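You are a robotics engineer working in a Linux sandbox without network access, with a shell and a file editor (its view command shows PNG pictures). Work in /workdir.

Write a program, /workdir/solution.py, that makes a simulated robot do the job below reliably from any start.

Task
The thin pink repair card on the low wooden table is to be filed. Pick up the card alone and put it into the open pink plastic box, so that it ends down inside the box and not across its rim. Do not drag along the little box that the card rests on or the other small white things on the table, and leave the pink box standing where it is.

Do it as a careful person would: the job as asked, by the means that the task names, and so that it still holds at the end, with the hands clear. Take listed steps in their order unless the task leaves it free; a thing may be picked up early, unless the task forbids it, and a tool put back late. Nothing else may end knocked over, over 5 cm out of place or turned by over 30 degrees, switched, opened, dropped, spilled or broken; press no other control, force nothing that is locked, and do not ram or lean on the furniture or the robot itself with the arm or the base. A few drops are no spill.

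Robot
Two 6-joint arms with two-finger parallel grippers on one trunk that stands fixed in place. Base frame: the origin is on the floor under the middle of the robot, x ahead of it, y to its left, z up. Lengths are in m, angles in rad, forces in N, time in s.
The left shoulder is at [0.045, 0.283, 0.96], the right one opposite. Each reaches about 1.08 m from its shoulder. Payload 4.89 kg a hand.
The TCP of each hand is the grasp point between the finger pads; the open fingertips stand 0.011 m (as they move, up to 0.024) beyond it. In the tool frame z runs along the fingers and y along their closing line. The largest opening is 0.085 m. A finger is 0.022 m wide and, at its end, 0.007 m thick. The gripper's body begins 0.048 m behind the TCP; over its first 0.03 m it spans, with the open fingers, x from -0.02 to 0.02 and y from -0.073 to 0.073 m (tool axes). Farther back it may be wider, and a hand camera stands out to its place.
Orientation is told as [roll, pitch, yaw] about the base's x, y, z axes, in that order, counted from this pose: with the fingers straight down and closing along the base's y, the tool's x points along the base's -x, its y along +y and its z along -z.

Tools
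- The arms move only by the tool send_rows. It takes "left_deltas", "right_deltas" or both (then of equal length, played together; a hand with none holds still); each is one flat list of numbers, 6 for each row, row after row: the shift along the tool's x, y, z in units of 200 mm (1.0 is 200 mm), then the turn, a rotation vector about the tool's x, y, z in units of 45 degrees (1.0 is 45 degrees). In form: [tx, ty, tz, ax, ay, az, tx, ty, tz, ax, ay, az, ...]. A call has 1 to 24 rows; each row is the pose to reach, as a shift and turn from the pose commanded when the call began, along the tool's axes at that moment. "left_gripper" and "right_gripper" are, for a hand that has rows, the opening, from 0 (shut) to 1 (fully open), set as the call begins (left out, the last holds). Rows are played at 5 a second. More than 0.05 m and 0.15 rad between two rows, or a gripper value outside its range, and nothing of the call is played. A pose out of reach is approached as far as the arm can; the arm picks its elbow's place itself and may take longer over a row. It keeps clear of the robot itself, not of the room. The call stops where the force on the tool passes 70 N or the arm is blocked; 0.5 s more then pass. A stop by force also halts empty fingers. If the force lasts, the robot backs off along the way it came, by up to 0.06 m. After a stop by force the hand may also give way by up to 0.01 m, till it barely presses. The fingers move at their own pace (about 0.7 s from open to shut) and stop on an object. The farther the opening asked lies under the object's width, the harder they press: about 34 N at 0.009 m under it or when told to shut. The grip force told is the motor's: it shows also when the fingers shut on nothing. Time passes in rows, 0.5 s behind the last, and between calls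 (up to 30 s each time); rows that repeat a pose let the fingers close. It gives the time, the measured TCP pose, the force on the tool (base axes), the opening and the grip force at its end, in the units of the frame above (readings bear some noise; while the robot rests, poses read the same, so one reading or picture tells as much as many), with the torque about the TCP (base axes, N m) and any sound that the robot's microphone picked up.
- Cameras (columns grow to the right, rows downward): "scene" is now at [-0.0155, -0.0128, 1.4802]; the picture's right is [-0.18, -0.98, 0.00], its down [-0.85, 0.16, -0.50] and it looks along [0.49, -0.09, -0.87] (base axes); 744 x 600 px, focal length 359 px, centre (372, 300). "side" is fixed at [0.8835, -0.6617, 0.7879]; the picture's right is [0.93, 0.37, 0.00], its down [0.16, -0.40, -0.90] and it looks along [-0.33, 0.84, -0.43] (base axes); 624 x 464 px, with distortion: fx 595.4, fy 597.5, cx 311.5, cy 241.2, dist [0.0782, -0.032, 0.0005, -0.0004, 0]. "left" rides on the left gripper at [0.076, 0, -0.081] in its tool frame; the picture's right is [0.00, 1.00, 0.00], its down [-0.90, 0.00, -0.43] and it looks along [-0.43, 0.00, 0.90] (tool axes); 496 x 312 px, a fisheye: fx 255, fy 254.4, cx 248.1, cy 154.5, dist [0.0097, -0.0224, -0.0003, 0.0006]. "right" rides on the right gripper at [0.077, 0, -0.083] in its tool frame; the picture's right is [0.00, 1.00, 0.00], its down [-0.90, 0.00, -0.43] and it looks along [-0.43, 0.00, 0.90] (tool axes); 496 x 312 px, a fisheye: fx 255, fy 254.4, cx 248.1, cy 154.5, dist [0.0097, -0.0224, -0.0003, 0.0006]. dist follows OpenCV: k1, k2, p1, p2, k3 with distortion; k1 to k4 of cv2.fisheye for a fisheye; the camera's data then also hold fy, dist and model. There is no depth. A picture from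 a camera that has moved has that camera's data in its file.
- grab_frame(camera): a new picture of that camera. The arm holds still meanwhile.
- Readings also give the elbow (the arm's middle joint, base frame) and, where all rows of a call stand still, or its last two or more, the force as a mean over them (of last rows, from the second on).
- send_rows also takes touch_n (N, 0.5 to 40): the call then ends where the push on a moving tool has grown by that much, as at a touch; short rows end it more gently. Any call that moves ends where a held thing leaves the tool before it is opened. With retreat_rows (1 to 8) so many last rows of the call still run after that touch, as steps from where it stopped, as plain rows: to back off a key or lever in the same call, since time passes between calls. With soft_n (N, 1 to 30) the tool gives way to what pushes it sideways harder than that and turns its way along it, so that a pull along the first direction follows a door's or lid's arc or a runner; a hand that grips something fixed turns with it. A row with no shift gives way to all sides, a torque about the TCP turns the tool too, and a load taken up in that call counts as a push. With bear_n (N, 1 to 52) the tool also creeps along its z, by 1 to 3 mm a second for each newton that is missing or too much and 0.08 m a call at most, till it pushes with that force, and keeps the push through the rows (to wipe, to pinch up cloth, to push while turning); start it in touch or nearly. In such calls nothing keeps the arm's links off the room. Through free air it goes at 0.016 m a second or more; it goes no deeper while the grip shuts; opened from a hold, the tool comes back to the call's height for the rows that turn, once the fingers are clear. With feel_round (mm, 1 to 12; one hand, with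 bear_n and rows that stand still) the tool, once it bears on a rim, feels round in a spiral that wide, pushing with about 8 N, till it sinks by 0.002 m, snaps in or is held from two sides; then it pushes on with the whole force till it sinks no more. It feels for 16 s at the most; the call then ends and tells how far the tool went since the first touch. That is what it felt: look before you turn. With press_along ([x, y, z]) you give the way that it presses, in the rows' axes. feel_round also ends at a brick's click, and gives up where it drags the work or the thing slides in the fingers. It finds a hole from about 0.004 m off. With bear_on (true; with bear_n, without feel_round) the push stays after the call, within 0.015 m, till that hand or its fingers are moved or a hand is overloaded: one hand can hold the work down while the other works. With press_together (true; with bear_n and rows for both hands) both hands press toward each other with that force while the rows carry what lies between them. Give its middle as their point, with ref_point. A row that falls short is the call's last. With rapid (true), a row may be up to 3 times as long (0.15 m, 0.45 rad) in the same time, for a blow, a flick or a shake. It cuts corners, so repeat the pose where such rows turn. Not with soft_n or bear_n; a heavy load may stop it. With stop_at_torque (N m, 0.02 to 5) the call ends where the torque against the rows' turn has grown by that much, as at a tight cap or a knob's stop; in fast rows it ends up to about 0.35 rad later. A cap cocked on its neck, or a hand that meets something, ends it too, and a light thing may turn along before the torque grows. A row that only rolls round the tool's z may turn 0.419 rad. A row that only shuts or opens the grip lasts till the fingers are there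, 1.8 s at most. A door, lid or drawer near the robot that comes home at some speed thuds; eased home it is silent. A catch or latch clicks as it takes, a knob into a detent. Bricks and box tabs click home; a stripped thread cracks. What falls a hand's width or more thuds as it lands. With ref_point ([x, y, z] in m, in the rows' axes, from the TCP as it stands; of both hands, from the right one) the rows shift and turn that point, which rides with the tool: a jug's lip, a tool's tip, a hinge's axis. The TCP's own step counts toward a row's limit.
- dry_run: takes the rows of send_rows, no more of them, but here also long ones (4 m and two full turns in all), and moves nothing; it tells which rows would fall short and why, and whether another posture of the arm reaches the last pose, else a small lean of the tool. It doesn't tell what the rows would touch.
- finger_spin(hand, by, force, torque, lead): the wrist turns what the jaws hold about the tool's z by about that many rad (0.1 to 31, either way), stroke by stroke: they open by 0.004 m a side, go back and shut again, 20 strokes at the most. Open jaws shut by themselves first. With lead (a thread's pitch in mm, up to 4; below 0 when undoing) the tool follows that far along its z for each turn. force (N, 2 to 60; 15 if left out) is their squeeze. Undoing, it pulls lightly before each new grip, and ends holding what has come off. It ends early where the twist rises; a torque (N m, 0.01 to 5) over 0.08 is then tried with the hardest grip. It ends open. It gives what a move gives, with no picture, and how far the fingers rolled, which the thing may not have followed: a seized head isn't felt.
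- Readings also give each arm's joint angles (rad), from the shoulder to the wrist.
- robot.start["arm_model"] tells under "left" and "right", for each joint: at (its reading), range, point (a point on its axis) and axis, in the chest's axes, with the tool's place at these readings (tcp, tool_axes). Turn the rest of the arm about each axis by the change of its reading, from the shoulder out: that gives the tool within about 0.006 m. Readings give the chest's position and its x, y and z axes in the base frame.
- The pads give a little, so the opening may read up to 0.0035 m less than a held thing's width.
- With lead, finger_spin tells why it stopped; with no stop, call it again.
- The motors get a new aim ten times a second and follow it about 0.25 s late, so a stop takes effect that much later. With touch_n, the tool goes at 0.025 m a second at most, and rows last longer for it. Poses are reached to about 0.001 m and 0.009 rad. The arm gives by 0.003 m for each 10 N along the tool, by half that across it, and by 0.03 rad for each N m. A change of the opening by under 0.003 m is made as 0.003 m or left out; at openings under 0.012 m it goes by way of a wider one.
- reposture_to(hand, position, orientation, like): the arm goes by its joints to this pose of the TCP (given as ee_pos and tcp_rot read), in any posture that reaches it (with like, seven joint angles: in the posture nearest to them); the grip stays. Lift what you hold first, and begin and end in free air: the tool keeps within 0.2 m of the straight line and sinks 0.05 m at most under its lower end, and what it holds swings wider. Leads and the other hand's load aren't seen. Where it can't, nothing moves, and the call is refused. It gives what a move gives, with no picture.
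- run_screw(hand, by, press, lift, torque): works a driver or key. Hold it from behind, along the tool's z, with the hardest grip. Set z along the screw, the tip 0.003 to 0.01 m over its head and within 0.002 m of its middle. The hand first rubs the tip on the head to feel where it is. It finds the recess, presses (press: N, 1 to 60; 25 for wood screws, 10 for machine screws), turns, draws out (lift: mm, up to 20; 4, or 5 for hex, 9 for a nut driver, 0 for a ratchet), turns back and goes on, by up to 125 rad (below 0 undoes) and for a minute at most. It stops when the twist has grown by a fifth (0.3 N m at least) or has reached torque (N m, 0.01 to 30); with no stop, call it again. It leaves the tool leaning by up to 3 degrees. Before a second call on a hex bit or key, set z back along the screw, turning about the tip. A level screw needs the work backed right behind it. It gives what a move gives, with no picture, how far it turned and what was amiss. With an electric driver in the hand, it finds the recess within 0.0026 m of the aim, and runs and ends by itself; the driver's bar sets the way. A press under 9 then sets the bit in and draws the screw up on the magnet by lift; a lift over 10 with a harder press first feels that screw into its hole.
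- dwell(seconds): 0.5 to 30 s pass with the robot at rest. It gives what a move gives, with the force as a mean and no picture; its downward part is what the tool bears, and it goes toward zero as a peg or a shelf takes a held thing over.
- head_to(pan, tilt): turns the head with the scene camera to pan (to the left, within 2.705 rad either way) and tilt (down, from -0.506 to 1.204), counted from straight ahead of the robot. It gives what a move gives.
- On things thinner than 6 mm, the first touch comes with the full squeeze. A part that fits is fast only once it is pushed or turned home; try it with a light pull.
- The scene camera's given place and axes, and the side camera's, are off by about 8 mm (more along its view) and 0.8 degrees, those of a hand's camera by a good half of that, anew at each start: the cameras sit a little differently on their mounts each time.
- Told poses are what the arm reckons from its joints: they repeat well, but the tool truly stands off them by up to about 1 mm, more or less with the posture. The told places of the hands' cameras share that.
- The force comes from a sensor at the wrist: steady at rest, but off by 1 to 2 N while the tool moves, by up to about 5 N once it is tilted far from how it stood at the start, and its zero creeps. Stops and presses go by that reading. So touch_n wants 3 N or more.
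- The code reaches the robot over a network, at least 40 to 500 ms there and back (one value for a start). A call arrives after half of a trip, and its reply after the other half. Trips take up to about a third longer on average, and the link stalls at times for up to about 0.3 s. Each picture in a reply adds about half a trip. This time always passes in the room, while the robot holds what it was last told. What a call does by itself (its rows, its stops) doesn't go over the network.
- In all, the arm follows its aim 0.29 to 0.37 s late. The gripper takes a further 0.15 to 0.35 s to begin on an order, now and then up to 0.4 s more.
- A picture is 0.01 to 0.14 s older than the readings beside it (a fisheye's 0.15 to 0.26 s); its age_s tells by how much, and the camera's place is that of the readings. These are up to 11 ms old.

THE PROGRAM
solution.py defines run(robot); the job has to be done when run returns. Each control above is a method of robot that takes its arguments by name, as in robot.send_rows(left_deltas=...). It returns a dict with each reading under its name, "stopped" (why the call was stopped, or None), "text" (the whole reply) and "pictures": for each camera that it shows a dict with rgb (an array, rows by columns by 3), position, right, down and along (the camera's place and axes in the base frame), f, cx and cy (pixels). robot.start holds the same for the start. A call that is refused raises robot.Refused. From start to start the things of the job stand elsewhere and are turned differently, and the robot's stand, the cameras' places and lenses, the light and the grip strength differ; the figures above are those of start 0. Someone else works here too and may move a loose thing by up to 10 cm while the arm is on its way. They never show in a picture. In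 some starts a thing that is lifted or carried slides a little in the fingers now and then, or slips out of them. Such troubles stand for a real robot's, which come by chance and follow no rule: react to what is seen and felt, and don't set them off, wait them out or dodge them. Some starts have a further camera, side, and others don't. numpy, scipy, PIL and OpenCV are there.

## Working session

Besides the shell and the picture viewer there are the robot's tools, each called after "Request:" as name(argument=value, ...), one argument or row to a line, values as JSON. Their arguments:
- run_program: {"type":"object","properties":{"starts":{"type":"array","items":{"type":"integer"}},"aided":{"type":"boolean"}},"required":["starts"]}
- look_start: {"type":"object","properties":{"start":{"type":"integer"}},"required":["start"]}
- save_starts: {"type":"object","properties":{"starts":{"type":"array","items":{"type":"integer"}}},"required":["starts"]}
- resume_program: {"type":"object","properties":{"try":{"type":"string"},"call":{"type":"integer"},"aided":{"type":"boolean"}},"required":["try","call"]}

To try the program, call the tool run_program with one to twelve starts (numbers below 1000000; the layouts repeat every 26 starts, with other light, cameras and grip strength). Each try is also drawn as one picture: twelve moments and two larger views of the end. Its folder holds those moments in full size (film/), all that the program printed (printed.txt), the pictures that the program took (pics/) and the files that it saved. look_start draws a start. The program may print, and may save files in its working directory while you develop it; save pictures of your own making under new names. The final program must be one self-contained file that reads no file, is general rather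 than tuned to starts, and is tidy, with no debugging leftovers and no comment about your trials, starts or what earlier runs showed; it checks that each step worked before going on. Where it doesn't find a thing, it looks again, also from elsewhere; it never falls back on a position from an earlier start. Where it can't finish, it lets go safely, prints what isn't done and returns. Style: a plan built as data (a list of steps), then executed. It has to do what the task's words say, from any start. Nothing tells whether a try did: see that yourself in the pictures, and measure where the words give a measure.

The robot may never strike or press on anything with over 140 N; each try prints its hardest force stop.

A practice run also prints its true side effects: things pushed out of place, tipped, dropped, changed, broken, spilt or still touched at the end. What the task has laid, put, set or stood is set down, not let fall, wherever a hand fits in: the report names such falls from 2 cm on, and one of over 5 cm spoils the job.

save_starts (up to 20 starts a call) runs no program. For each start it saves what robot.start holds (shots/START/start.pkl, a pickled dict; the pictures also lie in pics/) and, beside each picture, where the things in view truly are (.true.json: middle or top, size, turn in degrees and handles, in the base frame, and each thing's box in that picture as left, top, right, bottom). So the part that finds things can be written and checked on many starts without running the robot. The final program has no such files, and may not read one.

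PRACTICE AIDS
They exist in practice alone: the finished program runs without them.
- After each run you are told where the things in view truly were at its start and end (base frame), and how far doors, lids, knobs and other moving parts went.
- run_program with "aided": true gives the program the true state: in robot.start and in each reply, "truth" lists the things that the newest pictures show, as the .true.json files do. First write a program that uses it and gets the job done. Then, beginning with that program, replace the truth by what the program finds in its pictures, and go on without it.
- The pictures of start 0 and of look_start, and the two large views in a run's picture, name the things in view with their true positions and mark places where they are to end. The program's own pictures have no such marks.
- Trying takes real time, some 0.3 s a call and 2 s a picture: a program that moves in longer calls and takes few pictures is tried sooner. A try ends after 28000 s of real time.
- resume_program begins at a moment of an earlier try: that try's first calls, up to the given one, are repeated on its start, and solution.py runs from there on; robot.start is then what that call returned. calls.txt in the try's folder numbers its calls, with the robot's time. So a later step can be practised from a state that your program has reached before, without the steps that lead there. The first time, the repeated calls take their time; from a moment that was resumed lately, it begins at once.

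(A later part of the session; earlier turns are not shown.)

Request:
run_program(
  starts=[4,18,1,2],
  aided=true,
)

```text
start 4: the program ran to its end; ended at 40 s after 37 calls; force stops 0; side effects: none; picture: runs/009_start4/film.png
truly, at the start (base frame, m): index card middle [0.612, 0.167, 0.33], turned 45.0 degrees; pink box top [0.907, 0.026, 0.304], turned 46.0 degrees; lid middle [0.612, 0.167, 0.324], turned 15.0 degrees; empty tack box middle [0.612, 0.167, 0.313], turned 15.0 degrees; black plimsoll middle [0.461, 0.494, 0.25], turned -136.0 degrees; grey running shoe middle [0.304, 0.387, 0.287], turned 130.0 degrees; lid middle [0.615, 0.092, 0.322], turned 145.0 degrees; empty earphone case middle [0.615, 0.092, 0.312], turned 145.0 degrees; black cable middle [0.752, -0.005, 0.303]; power bank middle [0.703, 0.108, 0.311], turned 17.0 degrees
truly, at the end (base frame, m): index card middle [0.898, 0.032, 0.305], turned 47.0 degrees; pink box top [0.907, 0.026, 0.304], turned 46.0 degrees; pink lunch box middle [0.907, 0.026, 0.334], turned 46.0 degrees; black cable middle [0.752, -0.005, 0.303]; power bank middle [0.703, 0.108, 0.311], turned 17.0 degrees; lid middle [0.615, 0.092, 0.322], turned 145.0 degrees; low wooden table top [0.757, 0.078, 0.3], turned 45.0 degrees; empty earphone case middle [0.615, 0.092, 0.312], turned 145.0 degrees; lid middle [0.612, 0.167, 0.324], turned 15.0 degrees; empty tack box middle [0.612, 0.167, 0.313], turned 15.0 degrees; black work shoe middle [1.074, 0.269, 0.519], turned -137.0 degrees; black plimsoll middle [0.461, 0.494, 0.25], turned -136.0 degrees; black work shoe middle [0.991, 0.353, 0.519], turned -137.0 degrees; grey running shoe middle [0.304, 0.387, 0.287], turned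 130.0 degrees
 10 in tool [-5.  -0.1 71.1] box [0.907, 0.026, 0.304] 46.0 tack [0.612, 0.167, 0.313] w 0.0023
go [0.5487 0.1409 0.4102] err [-0.3 -0.2  0.1] rot [-0.02  0.01 -0.12] F [2.4, 1.5, -1.1] w 0.0023 21.7 q [0.768, 1.648, 0.0, 1.218, 1.112, -1.862, -1.517] []
SEE lifted t 22.9 card [0.613, 0.168, 0.398] 45.0 10 in tool [-5.   0.1 71. ] box [0.907, 0.026, 0.304] 46.0 tack [0.612, 0.167, 0.313] w 0.0023
INHAND tip [-43.3  19.1   0. ] phi -17.8 planned -0.04067464360891632 0.019 -18
go [ 0.7942 -0.015   0.424 ] err [-0.  -0.3 -0.7] rot [ 0.   -0.18  0.17] F [2.1, 1.8, -0.5] w 0.0023 22.7 q [0.34, 1.66, 0.0, 0.958, 0.785, -1.56, -1.576] []
SEE carried t 25.5 card [0.86, 0.003, 0.406] 39.0 15 in tool [-5.5  0.9 70.2] box [0.907, 0.026, 0.304] 46.0 tack [0.612, 0.167, 0.313] w 0.0023
INHAND tip [-42.2  19.7   0. ] phi -18.2 planned -0.04067464360891632 0.019 -18
PLAN xy [-5.1  4.4] psi,dl,th [ 5. 23. 42.] gap 12 marg [4.6 4.8 4.5 4.6]
go [0.8471 0.0223 0.4781] err [0.1 0.6 0.2] rot [-0.17  0.19 -0.14] F [1.3, 1.3, -0.9] w 0.0023 21.8 q [0.347, 1.648, 0.0, 0.583, 0.127, -1.508, -2.142] []
SEE hover t 27.7 card [0.906, 0.044, 0.445] 44.0 42 in tool [-5.4  0.1 70.6] box [0.907, 0.026, 0.304] 46.0 tack [0.612, 0.167, 0.313] w 0.0023
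go [0.8471 0.0223 0.4181] err [0.5 0.  1.1] rot [ 0.06 -0.2   0.12] F [1.5, 1.5, -0.3] w 0.0023 22.6 q [0.342, 1.829, 0.0, 0.347, 0.073, -1.497, -2.147] []
go [0.8471 0.0223 0.3981] err [ 0.3 -0.2 -0.4] rot [-0.28  0.19 -0.14] F [1.6, 1.3, -0.3] w 0.0023 23.0 q [0.346, 1.939, 0.0, 0.169, 0.003, -1.506, -2.142] []
SEE down t 30.7 card [0.906, 0.043, 0.364] 44.0 42 in tool [-5.3 -0.2 70.6] box [0.907, 0.026, 0.304] 46.0 tack [0.612, 0.167, 0.313] w 0.0023
grip 0.14 F [1.6, 1.6, -0.3] w 0.0121 0.1
go [0.8196 0.0099 0.4158] err [-0.2 -0.1  0.4] rot [ 0.15 -0.15  0.09] F [2.5, 1.4, -0.6] w 0.0121 0.1 q [0.339, 1.717, 0.0, 0.625, 0.239, -1.494, -2.149] []
SEE off t 34.4 card [0.898, 0.032, 0.305] 47.0 0 in tool [ 17.3 -53.9 125.8] box [0.907, 0.026, 0.304] 46.0 tack [0.612, 0.167, 0.313] w 0.0121
go [0.8196 0.0099 0.4658] err [-0.5 -0.3 -0.3] rot [ 0.03 -0.15  0.09] F [1.9, 1.8, -0.5] w 0.0121 0.0 q [0.339, 1.59, 0.0, 0.768, 0.255, -1.494, -2.149] []
go [ 0.8169 -0.016   0.4718] err [0.1 0.  0.2] rot [-0.04 -0.28 -0.29] F [0.8, 1.6, -0.2] w 0.0851 0.1 q [0.311, 1.689, 0.0, 0.386, -0.368, -1.489, -0.091] []
SEE end t 39.8 card [0.898, 0.032, 0.305] 47.0 0 in tool [-36.5  -9.  188. ] box [0.907, 0.026, 0.304] 46.0 tack [0.612, 0.167, 0.313] w 0.0851

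start 18: the program ran to its end; ended at 53 s after 56 calls; force stops 0; side effects: none; picture: runs/009_start18/film.png
truly, at the start (base frame, m): index card middle [0.577, 0.132, 0.33], turned 45.0 degrees; pink box top [0.831, 0.011, 0.304], turned 135.0 degrees; lid middle [0.577, 0.132, 0.324], turned 15.0 degrees; empty tack box middle [0.577, 0.132, 0.313], turned 15.0 degrees; black cable middle [0.717, -0.04, 0.303]; black work shoe middle [0.955, 0.318, 0.519], turned -137.0 degrees; lid middle [0.58, 0.057, 0.322], turned 145.0 degrees; power bank middle [0.668, 0.073, 0.311], turned 17.0 degrees; empty earphone case middle [0.58, 0.057, 0.312], turned 145.0 degrees; pink lunch box middle [0.831, 0.011, 0.334], turned 135.0 degrees; black plimsoll middle [0.426, 0.458, 0.25], turned -136.0 degrees; navy running shoe middle [0.864, 0.518, 0.368], turned 138.0 degrees
truly, at the end (base frame, m): index card middle [0.827, 0.007, 0.305], turned -40.0 degrees; pink box top [0.831, 0.011, 0.304], turned 135.0 degrees; black cable middle [0.717, -0.04, 0.303]; pink lunch box middle [0.831, 0.011, 0.334], turned 135.0 degrees; power bank middle [0.668, 0.073, 0.311], turned 17.0 degrees; lid middle [0.58, 0.057, 0.322], turned 145.0 degrees; empty earphone case middle [0.58, 0.057, 0.312], turned 145.0 degrees; low wooden table top [0.721, 0.042, 0.3], turned 45.0 degrees; lid middle [0.577, 0.132, 0.324], turned 15.0 degrees; empty tack box middle [0.577, 0.132, 0.313], turned 15.0 degrees; black work shoe middle [0.955, 0.318, 0.519], turned -137.0 degrees; black work shoe middle [1.039, 0.234, 0.519], turned -137.0 degrees; black plimsoll middle [0.426, 0.458, 0.25], turned -136.0 degrees; navy running shoe middle [0.864, 0.518, 0.368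], turned 138.0 degrees
[0.831, 0.011, 0.304] 135.0 tack [0.577, 0.132, 0.313] w 0.0025
go [0.5222 0.0822 0.4102] err [ 0.6 -0.3  0.2] rot [0.1  0.14 0.21] F [2.1, -0.9, -2.2] w 0.0025 22.1 q [0.403, 1.618, 0.0, 1.445, 1.276, -0.923, -1.705] []
SEE lifted t 38.5 card [0.569, 0.132, 0.399] 20.0 10 in tool [-15.9   0.1  67.2] box [0.831, 0.011, 0.304] 135.0 tack [0.577, 0.132, 0.313] w 0.0025
INHAND tip [-43.2 -15.9   0. ] phi 40.4 planned -0.042114933365144526 -0.014 40
go [ 0.7182 -0.03    0.424 ] err [0.5 0.6 0.1] rot [ 0.11 -0.32  0.08] F [-1.6, 1.2, -3.9] w 0.0025 22.4 q [0.361, 1.581, 0.0, 1.246, 0.995, -1.578, -1.569] []
SEE carried t 40.7 card [0.786, -0.023, 0.406] -21.0 15 in tool [-17.4  -0.7  67.8] box [0.831, 0.011, 0.304] 135.0 tack [0.577, 0.132, 0.313] w 0.0025
INHAND tip [-44.6 -15.1   0. ] phi 40.4 planned -0.042114933365144526 -0.014 40
PLAN xy [-3.3 -0. ] psi,dl,th [ 0. -0. 46.] gap 3 marg [26.1  9.1  9.1 10.7]
go [0.7903 0.0084 0.4786] err [-0.1 -0.1 -0.6] rot [-0.08  0.36 -0.16] F [-3.4, 1.5, -3.3] w 0.0025 22.0 q [0.456, 1.573, 0.0, 0.742, 0.122, -1.866, -0.77] []
SEE hover t 43.3 card [0.842, 0.0, 0.433] -45.0 46 in tool [-16.2  -0.   67.2] box [0.831, 0.011, 0.304] 135.0 tack [0.577, 0.132, 0.313] w 0.0025
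go [0.7903 0.0084 0.4186] err [ 0.2 -0.4  0.5] rot [ 0.08 -0.23  0.16] F [-2.3, 2.1, -2.9] w 0.0025 22.3 q [0.452, 1.721, 0.0, 0.585, 0.124, -1.859, -0.778] []
go [0.7903 0.0084 0.3986] err [-0.2 -0.2 -0.1] rot [ 0.11 -0.27  0.19] F [-2.7, 2.0, -2.5] w 0.0025 21.9 q [0.454, 1.782, 0.0, 0.508, 0.108, -1.859, -0.778] []
SEE down t 46.1 card [0.843, 0.0, 0.354] -44.0 46 in tool [-16.4   0.5  67.7] box [0.831, 0.011, 0.304] 135.0 tack [0.577, 0.132, 0.313] w 0.0025
grip 0.14 F [-2.4, 1.4, -2.4] w 0.012 0.2
go [0.7613 0.0053 0.418 ] err [ 0.3 -0.  -0.4] rot [ 0.06 -0.27  0.19] F [-2.0, 1.4, -2.9] w 0.012 0.0 q [0.469, 1.658, 0.0, 0.747, 0.222, -1.871, -0.77] []
SEE off t 49.6 card [0.827, 0.007, 0.305] -40.0 0 in tool [-37.2 -45.2 116.3] box [0.831, 0.011, 0.304] 135.0 tack [0.577, 0.132, 0.313] w 0.012
go [0.7613 0.0053 0.468 ] err [-0.3 -0.   0.2] rot [ 0.06 -0.27  0.19] F [-2.8, 2.0, -3.7] w 0.012 0.0 q [0.469, 1.534, 0.0, 0.876, 0.227, -1.871, -0.77] []
go [ 0.7409 -0.031   0.4718] err [ 0.1  0.  -0.2] rot [-0.19 -0.05 -0.38] F [-1.3, 0.6, -2.4] w 0.0853 0.1 q [0.323, 1.463, 0.0, 0.923, -0.061, -1.496, -0.08] []
SEE end t 53.0 card [0.827, 0.007, 0.305] -40.0 0 in tool [-35.2   2.8 188. ] box [0.831, 0.011, 0.304] 135.0 tack [0.577, 0.132, 0.313] w 0.0853

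start 1: the program ran to its end; ended at 57 s after 56 calls; force stops 0; side effects: none; picture: runs/009_start1/film.png
truly, at the start (base frame, m): index card middle [0.612, 0.026, 0.33], turned 45.0 degrees; pink box top [0.882, -0.101, 0.304], turned -41.0 degrees; lid middle [0.612, 0.026, 0.324], turned 15.0 degrees; empty tack box middle [0.612, 0.026, 0.313], turned 15.0 degrees; lid middle [0.615, -0.049, 0.322], turned 145.0 degrees; empty earphone case middle [0.615, -0.049, 0.312], turned 145.0 degrees; power bank middle [0.703, -0.033, 0.311], turned 17.0 degrees; black work shoe middle [0.99, 0.212, 0.519], turned -137.0 degrees; black cable middle [0.752, -0.146, 0.303]; black plimsoll middle [0.461, 0.352, 0.25], turned -136.0 degrees
truly, at the end (base frame, m): index card middle [0.879, -0.105, 0.305], turned -37.0 degrees; pink box top [0.882, -0.101, 0.304], turned -41.0 degrees; black cable middle [0.752, -0.146, 0.303]; pink lunch box middle [0.882, -0.101, 0.334], turned -41.0 degrees; power bank middle [0.703, -0.033, 0.311], turned 17.0 degrees; lid middle [0.615, -0.049, 0.322], turned 145.0 degrees; empty earphone case middle [0.615, -0.049, 0.312], turned 145.0 degrees; low wooden table top [0.757, -0.064, 0.3], turned 45.0 degrees; lid middle [0.612, 0.026, 0.324], turned 15.0 degrees; empty tack box middle [0.612, 0.026, 0.313], turned 15.0 degrees; black work shoe middle [1.074, 0.128, 0.519], turned -137.0 degrees; black work shoe middle [0.99, 0.212, 0.519], turned -137.0 degrees; black plimsoll middle [0.461, 0.352, 0.25], turned -136.0 degrees
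, 0.304] -41.0 tack [0.612, 0.026, 0.313] w 0.0024
go [ 0.5562 -0.0238  0.4102] err [0.3 0.4 0.6] rot [ 0.1  -0.16 -0.2 ] F [-0.1, 4.7, -2.8] w 0.0024 28.5 q [0.136, 1.618, 0.0, 1.506, 1.271, -0.66, -1.794] []
SEE lifted t 40.6 card [0.602, 0.027, 0.398] 21.0 10 in tool [-15.6  -1.2  67.3] box [0.882, -0.101, 0.304] -41.0 tack [0.612, 0.026, 0.313] w 0.0024
INHAND tip [-43.3 -15.7   0. ] phi 39.7 planned -0.042114933365144526 -0.014 40
go [ 0.7692 -0.142   0.424 ] err [-0.2 -1.7 -0.1] rot [ 0.11  0.18 -0.05] F [-0.1, 2.0, -2.8] w 0.0024 28.4 q [0.127, 1.574, 0.0, 1.279, 1.018, -1.36, -1.628] []
SEE carried t 43.4 card [0.836, -0.136, 0.406] -20.0 15 in tool [-15.5  -0.4  68. ] box [0.882, -0.101, 0.304] -41.0 tack [0.612, 0.026, 0.313] w 0.0024
INHAND tip [-44.  -15.6   0. ] phi 38.9 planned -0.042114933365144526 -0.014 40
PLAN xy [-3.3  0. ] psi,dl,th [-0.  0. 46.] gap 3 marg [45.   9.1  9.1 11.5]
go [ 0.8417 -0.1066  0.4785] err [-0.2  1.   0.6] rot [-0.24 -0.04  0.19] F [0.0, 0.8, -2.3] w 0.0024 28.3 q [0.246, 1.513, 0.0, 0.873, 0.209, -1.649, -0.935] []
SEE hover t 46.1 card [0.894, -0.111, 0.433] -42.0 46 in tool [-16.   -0.2  68.2] box [0.882, -0.101, 0.304] -41.0 tack [0.612, 0.026, 0.313] w 0.0024
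go [ 0.8417 -0.1066  0.4185] err [-0.1  0.3 -0.2] rot [0.5  0.08 0.02] F [0.5, 0.9, -1.8] w 0.0024 28.0 q [0.248, 1.66, 0.0, 0.73, 0.222, -1.66, -0.932] []
go [ 0.8417 -0.1066  0.3985] err [-0.  -0.2  0.2] rot [-0.15 -0.37 -0.13] F [0.2, 0.3, -1.5] w 0.0024 28.0 q [0.241, 1.709, 0.0, 0.672, 0.209, -1.641, -0.932] []
SEE down t 49.2 card [0.894, -0.112, 0.352] -41.0 46 in tool [-16.5  -0.8  68.3] box [0.882, -0.101, 0.304] -41.0 tack [0.612, 0.026, 0.313] w 0.0024
grip 0.14 F [0.2, 0.4, -1.5] w 0.012 0.1
go [ 0.8132 -0.1108  0.4183] err [0.4 0.  0.3] rot [0.06 0.27 0.01] F [0.6, 0.4, -2.3] w 0.012 0.1 q [0.251, 1.6, 0.0, 0.88, 0.305, -1.66, -0.929] []
SEE off t 52.9 card [0.879, -0.105, 0.305] -37.0 0 in tool [-33.9 -45.3 118.4] box [0.882, -0.101, 0.304] -41.0 tack [0.612, 0.026, 0.313] w 0.012
go [ 0.8132 -0.1108  0.4683] err [-0.5  0.  -0.3] rot [-0.08  0.23  0.04] F [0.3, 0.6, -2.6] w 0.012 0.0 q [0.251, 1.485, 0.0, 0.995, 0.304, -1.66, -0.929] []
go [ 0.7919 -0.143   0.4718] err [ 1.2  0.1 -0.2] rot [-0.23 -0.11  0.14] F [-0.1, 1.1, -1.9] w 0.0851 0.2 q [0.126, 1.466, 0.0, 0.918, -0.082, -1.37, -0.244] []
SEE end t 56.5 card [0.879, -0.105, 0.305] -37.0 0 in tool [-35.5   2.6 187.9] box [0.882, -0.101, 0.304] -41.0 tack [0.612, 0.026, 0.313] w 0.0851

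start 2: the program ran to its end; ended at 58 s after 56 calls; force stops 0; side effects: none; picture: runs/009_start2/film.png
truly, at the start (base frame, m): index card middle [0.577, 0.061, 0.33], turned 45.0 degrees; pink box top [0.873, -0.074, 0.304], turned 129.0 degrees; black cable middle [0.717, -0.111, 0.303]; pink lunch box middle [0.873, -0.074, 0.334], turned 129.0 degrees; empty tack box middle [0.577, 0.061, 0.313], turned 15.0 degrees; black plimsoll middle [0.426, 0.388, 0.25], turned -136.0 degrees; power bank middle [0.668, 0.002, 0.311], turned 17.0 degrees; lid middle [0.58, -0.014, 0.322], turned 145.0 degrees; grey running shoe middle [0.269, 0.281, 0.287], turned 130.0 degrees; empty earphone case middle [0.58, -0.014, 0.312], turned 145.0 degrees
truly, at the end (base frame, m): index card middle [0.869, -0.077, 0.305], turned -47.0 degrees; pink box top [0.873, -0.074, 0.304], turned 129.0 degrees; pink lunch box middle [0.873, -0.074, 0.334], turned 129.0 degrees; black cable middle [0.717, -0.111, 0.303]; power bank middle [0.668, 0.002, 0.311], turned 17.0 degrees; lid middle [0.58, -0.014, 0.322], turned 145.0 degrees; low wooden table top [0.721, -0.028, 0.3], turned 45.0 degrees; empty earphone case middle [0.58, -0.014, 0.312], turned 145.0 degrees; lid middle [0.577, 0.061, 0.324], turned 15.0 degrees; empty tack box middle [0.577, 0.061, 0.313], turned 15.0 degrees; black work shoe middle [1.039, 0.163, 0.519], turned -137.0 degrees; black work shoe middle [0.955, 0.247, 0.519], turned -137.0 degrees; black plimsoll middle [0.426, 0.388, 0.25], turned -136.0 degrees; grey running shoe middle [0.269, 0.281, 0.287], turned 130.0 degrees
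04] 129.0 tack [0.577, 0.061, 0.313] w 0.0023
go [0.5214 0.013  0.4102] err [0.5 0.  0.2] rot [ 0.21  0.14 -0.32] F [6.3, 0.3, -6.4] w 0.0023 22.4 q [0.251, 1.618, 0.0, 1.557, 1.363, -0.792, -1.735] []
SEE lifted t 41.0 card [0.568, 0.061, 0.399] 20.0 10 in tool [-15.8  -0.2  65.7] box [0.873, -0.074, 0.304] 129.0 tack [0.577, 0.061, 0.313] w 0.0023
INHAND tip [-42.2 -14.3   0. ] phi 39.4 planned -0.042114933365144526 -0.014 40
go [ 0.7602 -0.115   0.424 ] err [-0.1  0.   0.7] rot [ 0.12 -0.27  0.25] F [4.8, 1.5, -6.8] w 0.0023 21.7 q [0.182, 1.574, 0.0, 1.271, 1.011, -1.405, -1.62] []
SEE carried t 43.9 card [0.826, -0.108, 0.407] -21.0 15 in tool [-16.3  -0.7  66.6] box [0.873, -0.074, 0.304] 129.0 tack [0.577, 0.061, 0.313] w 0.0023
INHAND tip [-43.  -15.2  -0. ] phi 40.3 planned -0.042114933365144526 -0.014 40
PLAN xy [-3.3 -0. ] psi,dl,th [ 0.  0. 47.] gap 3 marg [25.6  9.1  9.1 10.1]
go [ 0.8331 -0.0735  0.4778] err [ 0.  -0.8  0. ] rot [-0.    0.18  0.  ] F [2.6, 1.8, -5.2] w 0.0023 22.7 q [0.342, 1.571, 0.0, 0.749, 0.131, -1.855, -0.775] []
SEE hover t 46.8 card [0.884, -0.088, 0.433] -50.0 46 in tool [-16.3   0.3  67.2] box [0.873, -0.074, 0.304] 129.0 tack [0.577, 0.061, 0.313] w 0.0023
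go [ 0.8331 -0.0735  0.4178] err [0.3 1.1 0.1] rot [ 0.06 -0.01  0.09] F [2.8, 1.7, -4.9] w 0.0023 22.7 q [0.344, 1.728, 0.0, 0.569, 0.112, -1.855, -0.775] []
go [ 0.8331 -0.0735  0.3978] err [-0.1 -0.4 -0.1] rot [0.06 0.07 0.02] F [2.9, 1.8, -4.6] w 0.0023 22.5 q [0.342, 1.785, 0.0, 0.496, 0.096, -1.854, -0.777] []
SEE down t 50.0 card [0.883, -0.088, 0.353] -50.0 46 in tool [-17.    0.1  66.4] box [0.873, -0.074, 0.304] 129.0 tack [0.577, 0.061, 0.313] w 0.0023
grip 0.14 F [2.8, 1.9, -4.5] w 0.0119 0.1
go [ 0.8039 -0.0735  0.4172] err [ 0.4 -0.2 -0.2] rot [ 0.01 -0.01  0.09] F [2.7, 2.2, -4.7] w 0.0119 0.1 q [0.358, 1.66, 0.0, 0.742, 0.213, -1.868, -0.766] []
SEE off t 53.9 card [0.869, -0.077, 0.305] -47.0 0 in tool [-35.2 -45.5 115.9] box [0.873, -0.074, 0.304] 129.0 tack [0.577, 0.061, 0.313] w 0.0119
go [ 0.8039 -0.0735  0.4672] err [-0.7 -0.1  0.1] rot [ 0.08  0.01 -0.45] F [2.8, 2.1, -4.9] w 0.0119 0.1 q [0.36, 1.538, 0.0, 0.871, 0.22, -1.869, -0.757] []
go [ 0.7829 -0.116   0.4718] err [1.  0.1 0.2] rot [-0.05 -0.11 -0.08] F [2.8, 1.4, -3.4] w 0.0851 0.1 q [0.173, 1.466, 0.0, 0.915, -0.079, -1.403, -0.202] []
SEE end t 57.6 card [0.869, -0.077, 0.305] -47.0 0 in tool [-36.    0.9 188. ] box [0.873, -0.074, 0.304] 129.0 tack [0.577, 0.061, 0.313] w 0.0851
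```

```bash
cd /workdir && cat > dev/quiet.py <<'EOF'
def print(*a):
    with open('log.txt','a') as f: f.write(' '.join(str(x) for x in a)+'\n')
EOF
cat dev/quiet.py dev/lib.py dev/plan.py dev/a2.py > solution.py; grep -h "SEE" runs/009_start18/printed.txt | cut -c1-110 | head -14
```

```text
SEE box t 6.2 card [0.577, 0.132, 0.33] 45.0 0 in tool [-153.5 -218.1   56.4] box [0.831, 0.011, 0.304] 135.0 
SEE both t 7.8 card [0.577, 0.132, 0.33] 45.0 0 in tool [ -36.6 -133.5  178.1] box [0.831, 0.011, 0.304] 135.0
SEE top t 9.4 card [0.577, 0.132, 0.33] 45.0 0 in tool [ 12.6   1.  127.3] box [0.831, 0.011, 0.304] 135.0 tac
SEE low t 12.9 card [0.577, 0.132, 0.33] 45.0 0 in tool [ 18.3  -0.2 108.8] box [0.831, 0.011, 0.304] 135.0 ta
SEE in t 17.5 card [0.577, 0.132, 0.33] 45.0 0 in tool [-15.2  16.9  62. ] box [0.831, 0.011, 0.304] 135.0 tac
SEE raised t 19.0 card [0.577, 0.132, 0.333] 45.0 5 in tool [-15.   -5.7  67.3] box [0.831, 0.011, 0.304] 135.
SEE pinch1 t 20.6 card [0.578, 0.133, 0.339] 46.0 10 in tool [-15.2   0.3  67.6] box [0.831, 0.011, 0.304] 135
SEE turned t 24.1 card [0.569, 0.132, 0.34] 21.0 9 in tool [-15.1   0.7  67.8] box [0.831, 0.011, 0.304] 135.0
SEE opened t 25.5 card [0.568, 0.131, 0.334] 21.0 5 in tool [-15.4  -5.4  67.6] box [0.831, 0.011, 0.304] 135.
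SEE low2 t 29.5 card [0.568, 0.131, 0.33] 21.0 0 in tool [1.860e+01 1.000e-01 1.104e+02] box [0.831, 0.011, 0.
SEE in t 34.2 card [0.568, 0.131, 0.33] 21.0 0 in tool [-16.   17.3  61.6] box [0.831, 0.011, 0.304] 135.0 tac
SEE raised t 35.7 card [0.568, 0.131, 0.334] 21.0 6 in tool [-16.6  -4.3  67.3] box [0.831, 0.011, 0.304] 135.
SEE pinch2 t 37.3 card [0.569, 0.132, 0.339] 20.0 10 in tool [-17.1   0.8  67.7] box [0.831, 0.011, 0.304] 135
SEE lifted t 38.5 card [0.569, 0.132, 0.399] 20.0 10 in tool [-15.9   0.1  67.2] box [0.831, 0.011, 0.304] 135
```

Request:
run_program(
  starts=[3,6,7,8,9,10,11,12,13,14,15,16],
  aided=true,
)

```text
start 3: the program ran to its end; ended at 72 s after 56 calls; force stops 0; side effects: none; picture: runs/010_start3/film.png
truly, at the start (base frame, m): index card middle [0.648, 0.061, 0.33], turned 45.0 degrees; pink box top [0.926, -0.098, 0.304], turned 139.0 degrees; black work shoe middle [1.026, 0.247, 0.519], turned -137.0 degrees; lid middle [0.648, 0.061, 0.324], turned 15.0 degrees; empty tack box middle [0.648, 0.061, 0.313], turned 15.0 degrees; lid middle [0.651, -0.014, 0.322], turned 145.0 degrees; power bank middle [0.739, 0.002, 0.311], turned 17.0 degrees; empty earphone case middle [0.651, -0.014, 0.312], turned 145.0 degrees
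truly, at the end (base frame, m): index card middle [0.921, -0.103, 0.305], turned -36.0 degrees; pink box top [0.926, -0.098, 0.304], turned 139.0 degrees; black cable middle [0.788, -0.111, 0.303]; pink lunch box middle [0.926, -0.098, 0.334], turned 139.0 degrees; power bank middle [0.739, 0.002, 0.311], turned 17.0 degrees; lid middle [0.651, -0.014, 0.322], turned 145.0 degrees; empty earphone case middle [0.651, -0.014, 0.312], turned 145.0 degrees; low wooden table top [0.792, -0.028, 0.3], turned 45.0 degrees; lid middle [0.648, 0.061, 0.324], turned 15.0 degrees; empty tack box middle [0.648, 0.061, 0.313], turned 15.0 degrees; black work shoe middle [1.026, 0.247, 0.519], turned -137.0 degrees; black work shoe middle [1.11, 0.163, 0.519], turned -137.0 degrees

start 6: the program ran to its end; ended at 54 s after 56 calls; force stops 0; side effects: none; picture: runs/010_start6/film.png
truly, at the start (base frame, m): index card middle [0.612, 0.096, 0.33], turned 45.0 degrees; pink box top [0.882, -0.048, 0.304], turned 143.0 degrees; black cable middle [0.752, -0.075, 0.303]; lid middle [0.615, 0.021, 0.322], turned 145.0 degrees; lid middle [0.612, 0.096, 0.324], turned 15.0 degrees; empty earphone case middle [0.615, 0.021, 0.312], turned 145.0 degrees; empty tack box middle [0.612, 0.096, 0.313], turned 15.0 degrees; power bank middle [0.703, 0.038, 0.311], turned 17.0 degrees; pink lunch box middle [0.882, -0.048, 0.334], turned 143.0 degrees
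truly, at the end (base frame, m): index card middle [0.878, -0.055, 0.305], turned -36.0 degrees; pink box top [0.882, -0.048, 0.304], turned 143.0 degrees; black cable middle [0.752, -0.075, 0.303]; pink lunch box middle [0.882, -0.048, 0.334], turned 143.0 degrees; power bank middle [0.703, 0.038, 0.311], turned 17.0 degrees; lid middle [0.615, 0.021, 0.322], turned 145.0 degrees; low wooden table top [0.757, 0.007, 0.3], turned 45.0 degrees; lid middle [0.612, 0.096, 0.324], turned 15.0 degrees; empty tack box middle [0.612, 0.096, 0.313], turned 15.0 degrees; black work shoe middle [1.074, 0.198, 0.519], turned -137.0 degrees; black work shoe middle [0.99, 0.282, 0.519], turned -137.0 degrees

start 7: the program ran to its end; ended at 50 s after 37 calls; force stops 0; side effects: none; picture: runs/010_start7/film.png
truly, at the start (base frame, m): index card middle [0.612, 0.096, 0.33], turned 45.0 degrees; pink box top [0.913, -0.056, 0.304], turned -137.0 degrees; black cable middle [0.752, -0.075, 0.303]; lid middle [0.612, 0.096, 0.324], turned 15.0 degrees; empty tack box middle [0.612, 0.096, 0.313], turned 15.0 degrees; lid middle [0.615, 0.021, 0.322], turned 145.0 degrees; black plimsoll middle [0.461, 0.423, 0.25], turned -136.0 degrees; pink lunch box middle [0.913, -0.056, 0.334], turned -137.0 degrees; black work shoe middle [0.99, 0.282, 0.519], turned -137.0 degrees; empty earphone case middle [0.615, 0.021, 0.312], turned 145.0 degrees; power bank middle [0.703, 0.038, 0.311], turned 17.0 degrees
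truly, at the end (base frame, m): index card middle [0.913, -0.054, 0.305], turned 39.0 degrees; pink box top [0.913, -0.056, 0.304], turned -137.0 degrees; pink lunch box middle [0.913, -0.056, 0.334], turned -137.0 degrees; black cable middle [0.752, -0.075, 0.303]; power bank middle [0.703, 0.038, 0.311], turned 17.0 degrees; lid middle [0.615, 0.021, 0.322], turned 145.0 degrees; low wooden table top [0.757, 0.007, 0.3], turned 45.0 degrees; empty earphone case middle [0.615, 0.021, 0.312], turned 145.0 degrees; lid middle [0.612, 0.096, 0.324], turned 15.0 degrees; empty tack box middle [0.612, 0.096, 0.313], turned 15.0 degrees; black work shoe middle [1.074, 0.199, 0.519], turned -137.0 degrees; black work shoe middle [0.99, 0.282, 0.519], turned -137.0 degrees; black plimsoll middle [0.461, 0.423, 0.25], turned -136.0 degrees

start 8: the program ran to its end; ended at 38 s after 37 calls; force stops 0; side effects: none; picture: runs/010_start8/film.png
truly, at the start (base frame, m): index card middle [0.577, 0.061, 0.33], turned 45.0 degrees; pink box top [0.853, -0.067, 0.304], turned 45.0 degrees; lid middle [0.577, 0.061, 0.324], turned 15.0 degrees; empty tack box middle [0.577, 0.061, 0.313], turned 15.0 degrees; black cable middle [0.717, -0.111, 0.303]; lid middle [0.58, -0.014, 0.322], turned 145.0 degrees; empty earphone case middle [0.58, -0.014, 0.312], turned 145.0 degrees; power bank middle [0.668, 0.002, 0.311], turned 17.0 degrees; pink lunch box middle [0.853, -0.067, 0.334], turned 45.0 degrees
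truly, at the end (base frame, m): index card middle [0.853, -0.064, 0.305], turned 42.0 degrees; pink box top [0.853, -0.067, 0.304], turned 45.0 degrees; black cable middle [0.717, -0.111, 0.303]; pink lunch box middle [0.853, -0.067, 0.334], turned 45.0 degrees; power bank middle [0.668, 0.002, 0.311], turned 17.0 degrees; lid middle [0.58, -0.014, 0.322], turned 145.0 degrees; empty earphone case middle [0.58, -0.014, 0.312], turned 145.0 degrees; low wooden table top [0.721, -0.028, 0.3], turned 45.0 degrees; lid middle [0.577, 0.061, 0.324], turned 15.0 degrees; empty tack box middle [0.577, 0.061, 0.313], turned 15.0 degrees; black work shoe middle [1.039, 0.163, 0.519], turned -137.0 degrees; black work shoe middle [0.955, 0.247, 0.519], turned -137.0 degrees

start 9: the program ran to its end; ended at 59 s after 56 calls; force stops 0; side effects: none; picture: runs/010_start9/film.png
truly, at the start (base frame, m): index card middle [0.648, 0.061, 0.33], turned 45.0 degrees; pink box top [0.926, -0.103, 0.304], turned -46.0 degrees; lid middle [0.648, 0.061, 0.324], turned 15.0 degrees; black cable middle [0.788, -0.111, 0.303]; empty tack box middle [0.648, 0.061, 0.313], turned 15.0 degrees; lid middle [0.651, -0.014, 0.322], turned 145.0 degrees; empty earphone case middle [0.651, -0.014, 0.312], turned 145.0 degrees; power bank middle [0.739, 0.002, 0.311], turned 17.0 degrees; pink lunch box middle [0.926, -0.103, 0.334], turned -46.0 degrees
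truly, at the end (base frame, m): index card middle [0.922, -0.108, 0.305], turned -43.0 degrees; pink box top [0.926, -0.103, 0.304], turned -46.0 degrees; black cable middle [0.788, -0.111, 0.303]; pink lunch box middle [0.926, -0.103, 0.334], turned -46.0 degrees; power bank middle [0.739, 0.002, 0.311], turned 17.0 degrees; lid middle [0.651, -0.014, 0.322], turned 145.0 degrees; empty earphone case middle [0.651, -0.014, 0.312], turned 145.0 degrees; low wooden table top [0.792, -0.028, 0.3], turned 45.0 degrees; lid middle [0.648, 0.061, 0.324], turned 15.0 degrees; empty tack box middle [0.648, 0.061, 0.313], turned 15.0 degrees; black work shoe middle [1.11, 0.163, 0.519], turned -137.0 degrees; black work shoe middle [1.026, 0.247, 0.519], turned -137.0 degrees

start 10: the program ran to its end; ended at 79 s after 56 calls; force stops 0; side effects: none; picture: runs/010_start10/film.png
truly, at the start (base frame, m): index card middle [0.612, 0.026, 0.33], turned 45.0 degrees; pink box top [0.886, -0.11, 0.304], turned -47.0 degrees; lid middle [0.612, 0.026, 0.324], turned 15.0 degrees; empty tack box middle [0.612, 0.026, 0.313], turned 15.0 degrees; black plimsoll middle [0.461, 0.352, 0.25], turned -136.0 degrees; lid middle [0.615, -0.049, 0.322], turned 145.0 degrees; empty earphone case middle [0.615, -0.049, 0.312], turned 145.0 degrees; black work shoe middle [0.99, 0.212, 0.519], turned -137.0 degrees
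truly, at the end (base frame, m): index card middle [0.882, -0.113, 0.305], turned -42.0 degrees; pink box top [0.886, -0.11, 0.304], turned -47.0 degrees; black cable middle [0.752, -0.146, 0.303]; pink lunch box middle [0.886, -0.11, 0.334], turned -47.0 degrees; power bank middle [0.703, -0.033, 0.311], turned 17.0 degrees; lid middle [0.615, -0.049, 0.322], turned 145.0 degrees; empty earphone case middle [0.615, -0.049, 0.312], turned 145.0 degrees; low wooden table top [0.757, -0.064, 0.3], turned 45.0 degrees; lid middle [0.612, 0.026, 0.324], turned 15.0 degrees; empty tack box middle [0.612, 0.026, 0.313], turned 15.0 degrees; black work shoe middle [1.074, 0.128, 0.519], turned -137.0 degrees; black work shoe middle [0.99, 0.212, 0.519], turned -137.0 degrees; black plimsoll middle [0.461, 0.352, 0.25], turned -136.0 degrees

start 11: the program ran to its end; ended at 48 s after 37 calls; force stops 0; side effects: none; picture: runs/010_start11/film.png
truly, at the start (base frame, m): index card middle [0.577, 0.132, 0.33], turned 45.0 degrees; pink box top [0.882, -0.027, 0.304], turned -128.0 degrees; lid middle [0.577, 0.132, 0.324], turned 15.0 degrees; empty tack box middle [0.577, 0.132, 0.313], turned 15.0 degrees; black cable middle [0.717, -0.04, 0.303]; lid middle [0.58, 0.057, 0.322], turned 145.0 degrees; empty earphone case middle [0.58, 0.057, 0.312], turned 145.0 degrees; pink lunch box middle [0.882, -0.027, 0.334], turned -128.0 degrees; black plimsoll middle [0.426, 0.458, 0.25], turned -136.0 degrees; grey running shoe middle [0.269, 0.352, 0.287], turned 130.0 degrees; power bank middle [0.668, 0.073, 0.311], turned 17.0 degrees
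truly, at the end (base frame, m): index card middle [0.881, -0.024, 0.305], turned 49.0 degrees; pink box top [0.882, -0.027, 0.304], turned -128.0 degrees; pink lunch box middle [0.882, -0.027, 0.334], turned -128.0 degrees; black cable middle [0.717, -0.04, 0.303]; power bank middle [0.668, 0.073, 0.311], turned 17.0 degrees; lid middle [0.58, 0.057, 0.322], turned 145.0 degrees; low wooden table top [0.721, 0.042, 0.3], turned 45.0 degrees; empty earphone case middle [0.58, 0.057, 0.312], turned 145.0 degrees; lid middle [0.577, 0.132, 0.324], turned 15.0 degrees; empty tack box middle [0.577, 0.132, 0.313], turned 15.0 degrees; black work shoe middle [1.039, 0.234, 0.519], turned -137.0 degrees; black work shoe middle [0.955, 0.318, 0.519], turned -137.0 degrees; black plimsoll middle [0.426, 0.458, 0.25], turned -136.0 degrees; grey running shoe middle [0.269, 0.352, 0.287], turned 130.0 degrees

start 12: the program ran to its end; ended at 38 s after 37 calls; force stops 0; side effects: none; picture: runs/010_start12/film.png
truly, at the start (base frame, m): index card middle [0.577, 0.132, 0.33], turned 45.0 degrees; pink box top [0.852, -0.005, 0.304], turned -132.0 degrees; lid middle [0.577, 0.132, 0.324], turned 15.0 degrees; black cable middle [0.717, -0.04, 0.303]; empty tack box middle [0.577, 0.132, 0.313], turned 15.0 degrees; lid middle [0.58, 0.057, 0.322], turned 145.0 degrees; pink lunch box middle [0.852, -0.005, 0.334], turned -132.0 degrees; power bank middle [0.668, 0.073, 0.311], turned 17.0 degrees; empty earphone case middle [0.58, 0.057, 0.312], turned 145.0 degrees; black work shoe middle [0.955, 0.318, 0.519], turned -137.0 degrees; black plimsoll middle [0.426, 0.458, 0.25], turned -136.0 degrees
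truly, at the end (base frame, m): index card middle [0.851, -0.002, 0.305], turned 46.0 degrees; pink box top [0.852, -0.005, 0.304], turned -132.0 degrees; black cable middle [0.717, -0.04, 0.303]; pink lunch box middle [0.852, -0.005, 0.334], turned -132.0 degrees; power bank middle [0.668, 0.073, 0.311], turned 17.0 degrees; lid middle [0.58, 0.057, 0.322], turned 145.0 degrees; empty earphone case middle [0.58, 0.057, 0.312], turned 145.0 degrees; low wooden table top [0.721, 0.042, 0.3], turned 45.0 degrees; lid middle [0.577, 0.132, 0.324], turned 15.0 degrees; empty tack box middle [0.577, 0.132, 0.313], turned 15.0 degrees; black work shoe middle [1.039, 0.234, 0.519], turned -137.0 degrees; black work shoe middle [0.955, 0.318, 0.519], turned -137.0 degrees; black plimsoll middle [0.426, 0.458, 0.25], turned -136.0 degrees

start 13: the program ran to its end; ended at 64 s after 56 calls; force stops 0; side effects: none; picture: runs/010_start13/film.png
truly, at the start (base frame, m): index card middle [0.612, 0.096, 0.33], turned 45.0 degrees; pink box top [0.88, -0.009, 0.304], turned 134.0 degrees; empty tack box middle [0.612, 0.096, 0.313], turned 15.0 degrees; black work shoe middle [0.99, 0.282, 0.519], turned -137.0 degrees; lid middle [0.615, 0.021, 0.322], turned 145.0 degrees; power bank middle [0.703, 0.038, 0.311], turned 17.0 degrees; empty earphone case middle [0.615, 0.021, 0.312], turned 145.0 degrees; black cable middle [0.752, -0.075, 0.303]; navy running shoe middle [0.9, 0.482, 0.368], turned 138.0 degrees; black work shoe middle [1.074, 0.198, 0.519], turned -137.0 degrees; black plimsoll middle [0.461, 0.423, 0.25], turned -136.0 degrees
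truly, at the end (base frame, m): index card middle [0.875, -0.014, 0.305], turned -43.0 degrees; pink box top [0.88, -0.009, 0.304], turned 134.0 degrees; black cable middle [0.752, -0.075, 0.303]; pink lunch box middle [0.88, -0.009, 0.334], turned 134.0 degrees; power bank middle [0.703, 0.038, 0.311], turned 17.0 degrees; lid middle [0.615, 0.021, 0.322], turned 145.0 degrees; empty earphone case middle [0.615, 0.021, 0.312], turned 145.0 degrees; low wooden table top [0.757, 0.007, 0.3], turned 45.0 degrees; lid middle [0.612, 0.096, 0.324], turned 15.0 degrees; empty tack box middle [0.612, 0.096, 0.313], turned 15.0 degrees; black work shoe middle [0.99, 0.282, 0.519], turned -137.0 degrees; black work shoe middle [1.074, 0.198, 0.519], turned -137.0 degrees; navy running shoe middle [0.9, 0.482, 0.368], turned 138.0 degrees; black plimsoll middle [0.461, 0.423, 0.25], turned -136.0 degrees

start 14: the program ran to its end; ended at 62 s after 56 calls; force stops 0; side effects: none; picture: runs/010_start14/film.png
truly, at the start (base frame, m): index card middle [0.577, 0.061, 0.33], turned 45.0 degrees; pink box top [0.831, -0.06, 0.304], turned 135.0 degrees; lid middle [0.577, 0.061, 0.324], turned 15.0 degrees; empty tack box middle [0.577, 0.061, 0.313], turned 15.0 degrees; black cable middle [0.717, -0.111, 0.303]; lid middle [0.58, -0.014, 0.322], turned 145.0 degrees; black work shoe middle [0.955, 0.247, 0.519], turned -137.0 degrees; empty earphone case middle [0.58, -0.014, 0.312], turned 145.0 degrees; power bank middle [0.668, 0.002, 0.311], turned 17.0 degrees
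truly, at the end (base frame, m): index card middle [0.827, -0.067, 0.305], turned -45.0 degrees; pink box top [0.832, -0.061, 0.304], turned 135.0 degrees; black cable middle [0.717, -0.111, 0.303]; pink lunch box middle [0.832, -0.061, 0.334], turned 135.0 degrees; power bank middle [0.668, 0.002, 0.311], turned 17.0 degrees; lid middle [0.58, -0.014, 0.322], turned 145.0 degrees; empty earphone case middle [0.58, -0.014, 0.312], turned 145.0 degrees; low wooden table top [0.721, -0.028, 0.3], turned 45.0 degrees; lid middle [0.577, 0.061, 0.324], turned 15.0 degrees; empty tack box middle [0.577, 0.061, 0.313], turned 15.0 degrees; black work shoe middle [1.039, 0.163, 0.519], turned -137.0 degrees; black work shoe middle [0.955, 0.247, 0.519], turned -137.0 degrees

start 15: the program ran to its end; ended at 54 s after 56 calls; force stops 0; side effects: none; picture: runs/010_start15/film.png
truly, at the start (base frame, m): index card middle [0.648, 0.061, 0.33], turned 45.0 degrees; pink box top [0.907, -0.064, 0.304], turned 141.0 degrees; black plimsoll middle [0.496, 0.388, 0.25], turned -136.0 degrees; lid middle [0.651, -0.014, 0.322], turned 145.0 degrees; lid middle [0.648, 0.061, 0.324], turned 15.0 degrees; empty earphone case middle [0.651, -0.014, 0.312], turned 145.0 degrees; black cable middle [0.788, -0.111, 0.303]; navy running shoe middle [0.935, 0.447, 0.368], turned 138.0 degrees; empty tack box middle [0.648, 0.061, 0.313], turned 15.0 degrees; power bank middle [0.739, 0.002, 0.311], turned 17.0 degrees; black work shoe middle [1.026, 0.247, 0.519], turned -137.0 degrees; grey running shoe middle [0.339, 0.281, 0.287], turned 130.0 degrees; pink lunch box middle [0.907, -0.064, 0.334], turned 141.0 degrees
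truly, at the end (base frame, m): index card middle [0.904, -0.068, 0.305], turned -35.0 degrees; pink box top [0.907, -0.064, 0.304], turned 141.0 degrees; black cable middle [0.788, -0.111, 0.303]; pink lunch box middle [0.907, -0.064, 0.334], turned 141.0 degrees; power bank middle [0.739, 0.002, 0.311], turned 17.0 degrees; lid middle [0.651, -0.014, 0.322], turned 145.0 degrees; empty earphone case middle [0.651, -0.014, 0.312], turned 145.0 degrees; low wooden table top [0.792, -0.028, 0.3], turned 45.0 degrees; lid middle [0.648, 0.061, 0.324], turned 15.0 degrees; empty tack box middle [0.648, 0.061, 0.313], turned 15.0 degrees; black plimsoll middle [0.496, 0.388, 0.25], turned -136.0 degrees; black work shoe middle [1.11, 0.163, 0.519], turned -137.0 degrees; navy running shoe middle [0.935, 0.447, 0.368], turned 138.0 degrees; black work shoe middle [1.026, 0.247, 0.519], turned -137.0 degrees; grey running shoe middle [0.339, 0.281, 0.287], turned 130.0 degrees

start 16: the program ran to its end; ended at 48 s after 37 calls; force stops 0; side effects: none; picture: runs/010_start16/film.png
truly, at the start (base frame, m): index card middle [0.612, 0.096, 0.33], turned 45.0 degrees; pink box top [0.907, -0.052, 0.304], turned 47.0 degrees; lid middle [0.612, 0.096, 0.324], turned 15.0 degrees; empty tack box middle [0.612, 0.096, 0.313], turned 15.0 degrees; grey running shoe middle [0.304, 0.317, 0.287], turned 130.0 degrees; black plimsoll middle [0.461, 0.423, 0.25], turned -136.0 degrees; lid middle [0.615, 0.021, 0.322], turned 145.0 degrees; black cable middle [0.752, -0.075, 0.303]; empty earphone case middle [0.615, 0.021, 0.312], turned 145.0 degrees
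truly, at the end (base frame, m): index card middle [0.906, -0.046, 0.305], turned 53.0 degrees; pink box top [0.907, -0.052, 0.304], turned 47.0 degrees; pink lunch box middle [0.907, -0.052, 0.334], turned 47.0 degrees; black cable middle [0.752, -0.075, 0.303]; power bank middle [0.703, 0.038, 0.311], turned 17.0 degrees; lid middle [0.615, 0.021, 0.322], turned 145.0 degrees; low wooden table top [0.757, 0.007, 0.3], turned 45.0 degrees; empty earphone case middle [0.615, 0.021, 0.312], turned 145.0 degrees; lid middle [0.612, 0.096, 0.324], turned 15.0 degrees; empty tack box middle [0.612, 0.096, 0.313], turned 15.0 degrees; black work shoe middle [1.074, 0.198, 0.519], turned -137.0 degrees; grey running shoe middle [0.304, 0.317, 0.287], turned 130.0 degrees; black plimsoll middle [0.461, 0.423, 0.25], turned -136.0 degrees; black work shoe middle [0.99, 0.282, 0.519], turned -137.0 degrees
```

```bash
cd /workdir && for s in 3 6 7 8 9 10 11 12 13 14 15 16; do echo "== $s"; grep -hE "STOP|INHAND|PLAN" runs/010_start$s/log.txt | cut -c1-70; grep -E "SEE (hover|down)" runs/010_start$s/log.txt | sed 's/.*in tool//; s/box.* w/ w/' | tr '\n' ' '; echo; done; ls runs/010_start14; cat runs/010_start14/printed.txt; head -c 600 runs/010_start14/calls.txt
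```

```text
== 3
INHAND tip [-43.4 -15.8   0. ] phi 39.5 planned -0.042114933365144526 
INHAND tip [-44. -17.  -0.] phi 40.0 planned -0.042114933365144526 -0.
PLAN xy [-3.3  0. ] psi,dl,th [-0.  0. 46.] gap 3 marg [12.6  9.1  9.1
 [-15.6   0.2  67.8]  w 0.0024  [-15.6   0.4  67.5]  w 0.0024 
== 6
INHAND tip [-43.3 -15.2   0. ] phi 39.7 planned -0.042114933365144526 
INHAND tip [-43.4 -16.1  -0. ] phi 39.8 planned -0.042114933365144526 
PLAN xy [-3.3 -0. ] psi,dl,th [-0. -0. 47.] gap 3 marg [29.9  9.1  9.1
 [-19.4  -0.6  67. ]  w 0.0024  [-19.5  -0.7  67. ]  w 0.0024 
== 7
INHAND tip [-42.5  18.9   0. ] phi -17.8 planned -0.04067464360891632 
INHAND tip [-42.8  18.5  -0. ] phi -18.3 planned -0.04067464360891632 
PLAN xy [-2.9 -0. ] psi,dl,th [ 0. -0. 39.] gap 11 marg [9.6 9.5 9.5 9
 [-4.3 -0.7 71.1]  w 0.0023  [-4.8 -0.  71.6]  w 0.0023 
== 8
INHAND tip [-42.6  19.8   0. ] phi -17.8 planned -0.04067464360891632 
INHAND tip [-42.   20.4   0. ] phi -18.3 planned -0.04067464360891632 
PLAN xy [-3.3  0. ] psi,dl,th [ 0. -0. 42.] gap 3 marg [51.3  9.1  9.1
 [-5.7  0.3 71.1]  w 0.0023  [-6.2  1.1 70.9]  w 0.0023 
== 9
INHAND tip [-43.8 -16.   -0. ] phi 39.5 planned -0.042114933365144526 
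INHAND tip [-44.  -16.1   0. ] phi 39.3 planned -0.042114933365144526 
PLAN xy [-3.4 -0.6] psi,dl,th [ 0. -2. 46.] gap 3 marg [9.1 9.  9.  9.
 [-18.3  -0.6  68.3]  w 0.0025  [-17.5   0.   68.8]  w 0.0025 
== 10
INHAND tip [-43.6 -15.1   0. ] phi 39.7 planned -0.042114933365144526 
INHAND tip [-43.6 -14.9   0. ] phi 40.0 planned -0.042114933365144526 
PLAN xy [-3.3  0. ] psi,dl,th [-0.  0. 47.] gap 3 marg [38.8  9.1  9.1
 [-16.4  -0.3  67.5]  w 0.0023  [-16.7  -0.6  66.8]  w 0.0023 
== 11
INHAND tip [-42.7  19.1  -0. ] phi -17.7 planned -0.04067464360891632 
INHAND tip [-42.7  19.6   0. ] phi -18.5 planned -0.04067464360891632 
PLAN xy [-3.3  0. ] psi,dl,th [-0. -0. 42.] gap 3 marg [14.4  9.1  9.1
 [-5.9  0.3 70.7]  w 0.0024  [-5.1 -0.2 71.3]  w 0.0024 
== 12
INHAND tip [-43.   19.3   0. ] phi -18.7 planned -0.04067464360891632 
INHAND tip [-43.7  19.2   0. ] phi -18.0 planned -0.04067464360891632 
PLAN xy [-3.3  0. ] psi,dl,th [-0.  0. 41.] gap 3 marg [30.9  9.1  9.1
 [-4.6  0.1 70.7]  w 0.0024  [-5.1 -0.2 71. ]  w 0.0024 
== 13
INHAND tip [-44.1 -15.9   0. ] phi 40.8 planned -0.042114933365144526 
INHAND tip [-43.6 -16.7  -0. ] phi 39.5 planned -0.042114933365144526 
PLAN xy [-3.6 -1.6] psi,dl,th [ 1. -4. 48.] gap 3 marg [ 9.   8.7  8.7
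 [-15.9   0.4  69.3]  w 0.0024  [-16.2   0.3  68.9]  w 0.0024 
== 14
INHAND tip [-43.5 -15.6   0. ] phi 40.3 planned -0.042114933365144526 
INHAND tip [-43.8 -15.4   0. ] phi 40.1 planned -0.042114933365144526 
PLAN xy [-3.3 -0. ] psi,dl,th [ 0. -0. 47.] gap 3 marg [62.1  9.1  9.1
 [-16.9  -0.2  66.8]  w 0.0025  [-21.9  -0.4  68.2]  w 0.0025 
== 15
INHAND tip [-43.3 -16.2  -0. ] phi 40.6 planned -0.042114933365144526 
INHAND tip [-44.8 -15.6   0. ] phi 40.4 planned -0.042114933365144526 
PLAN xy [-3.3 -0. ] psi,dl,th [-0.  0. 46.] gap 3 marg [16.8  9.1  9.1
 [-16.9  -0.2  68.5]  w 0.0024  [-17.7  -0.1  68.3]  w 0.0024 
== 16
INHAND tip [-43.7  19.9   0. ] phi -17.9 planned -0.04067464360891632 
INHAND tip [-43.1  19.4   0. ] phi -18.3 planned -0.04067464360891632 
PLAN xy [-3.2 -0. ] psi,dl,th [ 0. -0. 40.] gap 6 marg [9.3 9.3 9.3 9.
 [-1.3 -0.3 73.1]  w 0.0023  [ 0.7  0.7 74.8]  w 0.0023 
calls.txt
e.pkl
film
film.png
log.txt
pics
printed.txt
solution.py
1 3.8 s reposture_to
2 6.1 s send_rows
3 6.3 s grab_frame
4 8.1 s send_rows
5 8.3 s grab_frame
6 10.1 s send_rows
7 10.2 s grab_frame
8 13.8 s send_rows
9 14.0 s grab_frame
10 15.6 s send_rows
11 16.6 s send_rows
12 19.1 s send_rows
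13 19.3 s grab_frame
14 20.8 s send_rows
15 21.0 s grab_frame
16 22.8 s send_rows
17 23.0 s grab_frame
18 24.3 s send_rows
19 25.6 s send_rows
20 26.9 s send_rows
21 27.1 s grab_frame
22 28.7 s send_rows
23 28.9 s grab_frame
24 30.4 s send_rows
25 31.7 s send_rows
26 33.2 s send_rows
27 33.4 s grab_frame
28 33.6 s grab_frame
29 35.2 s send_rows
30 36.3 s send_rows
```

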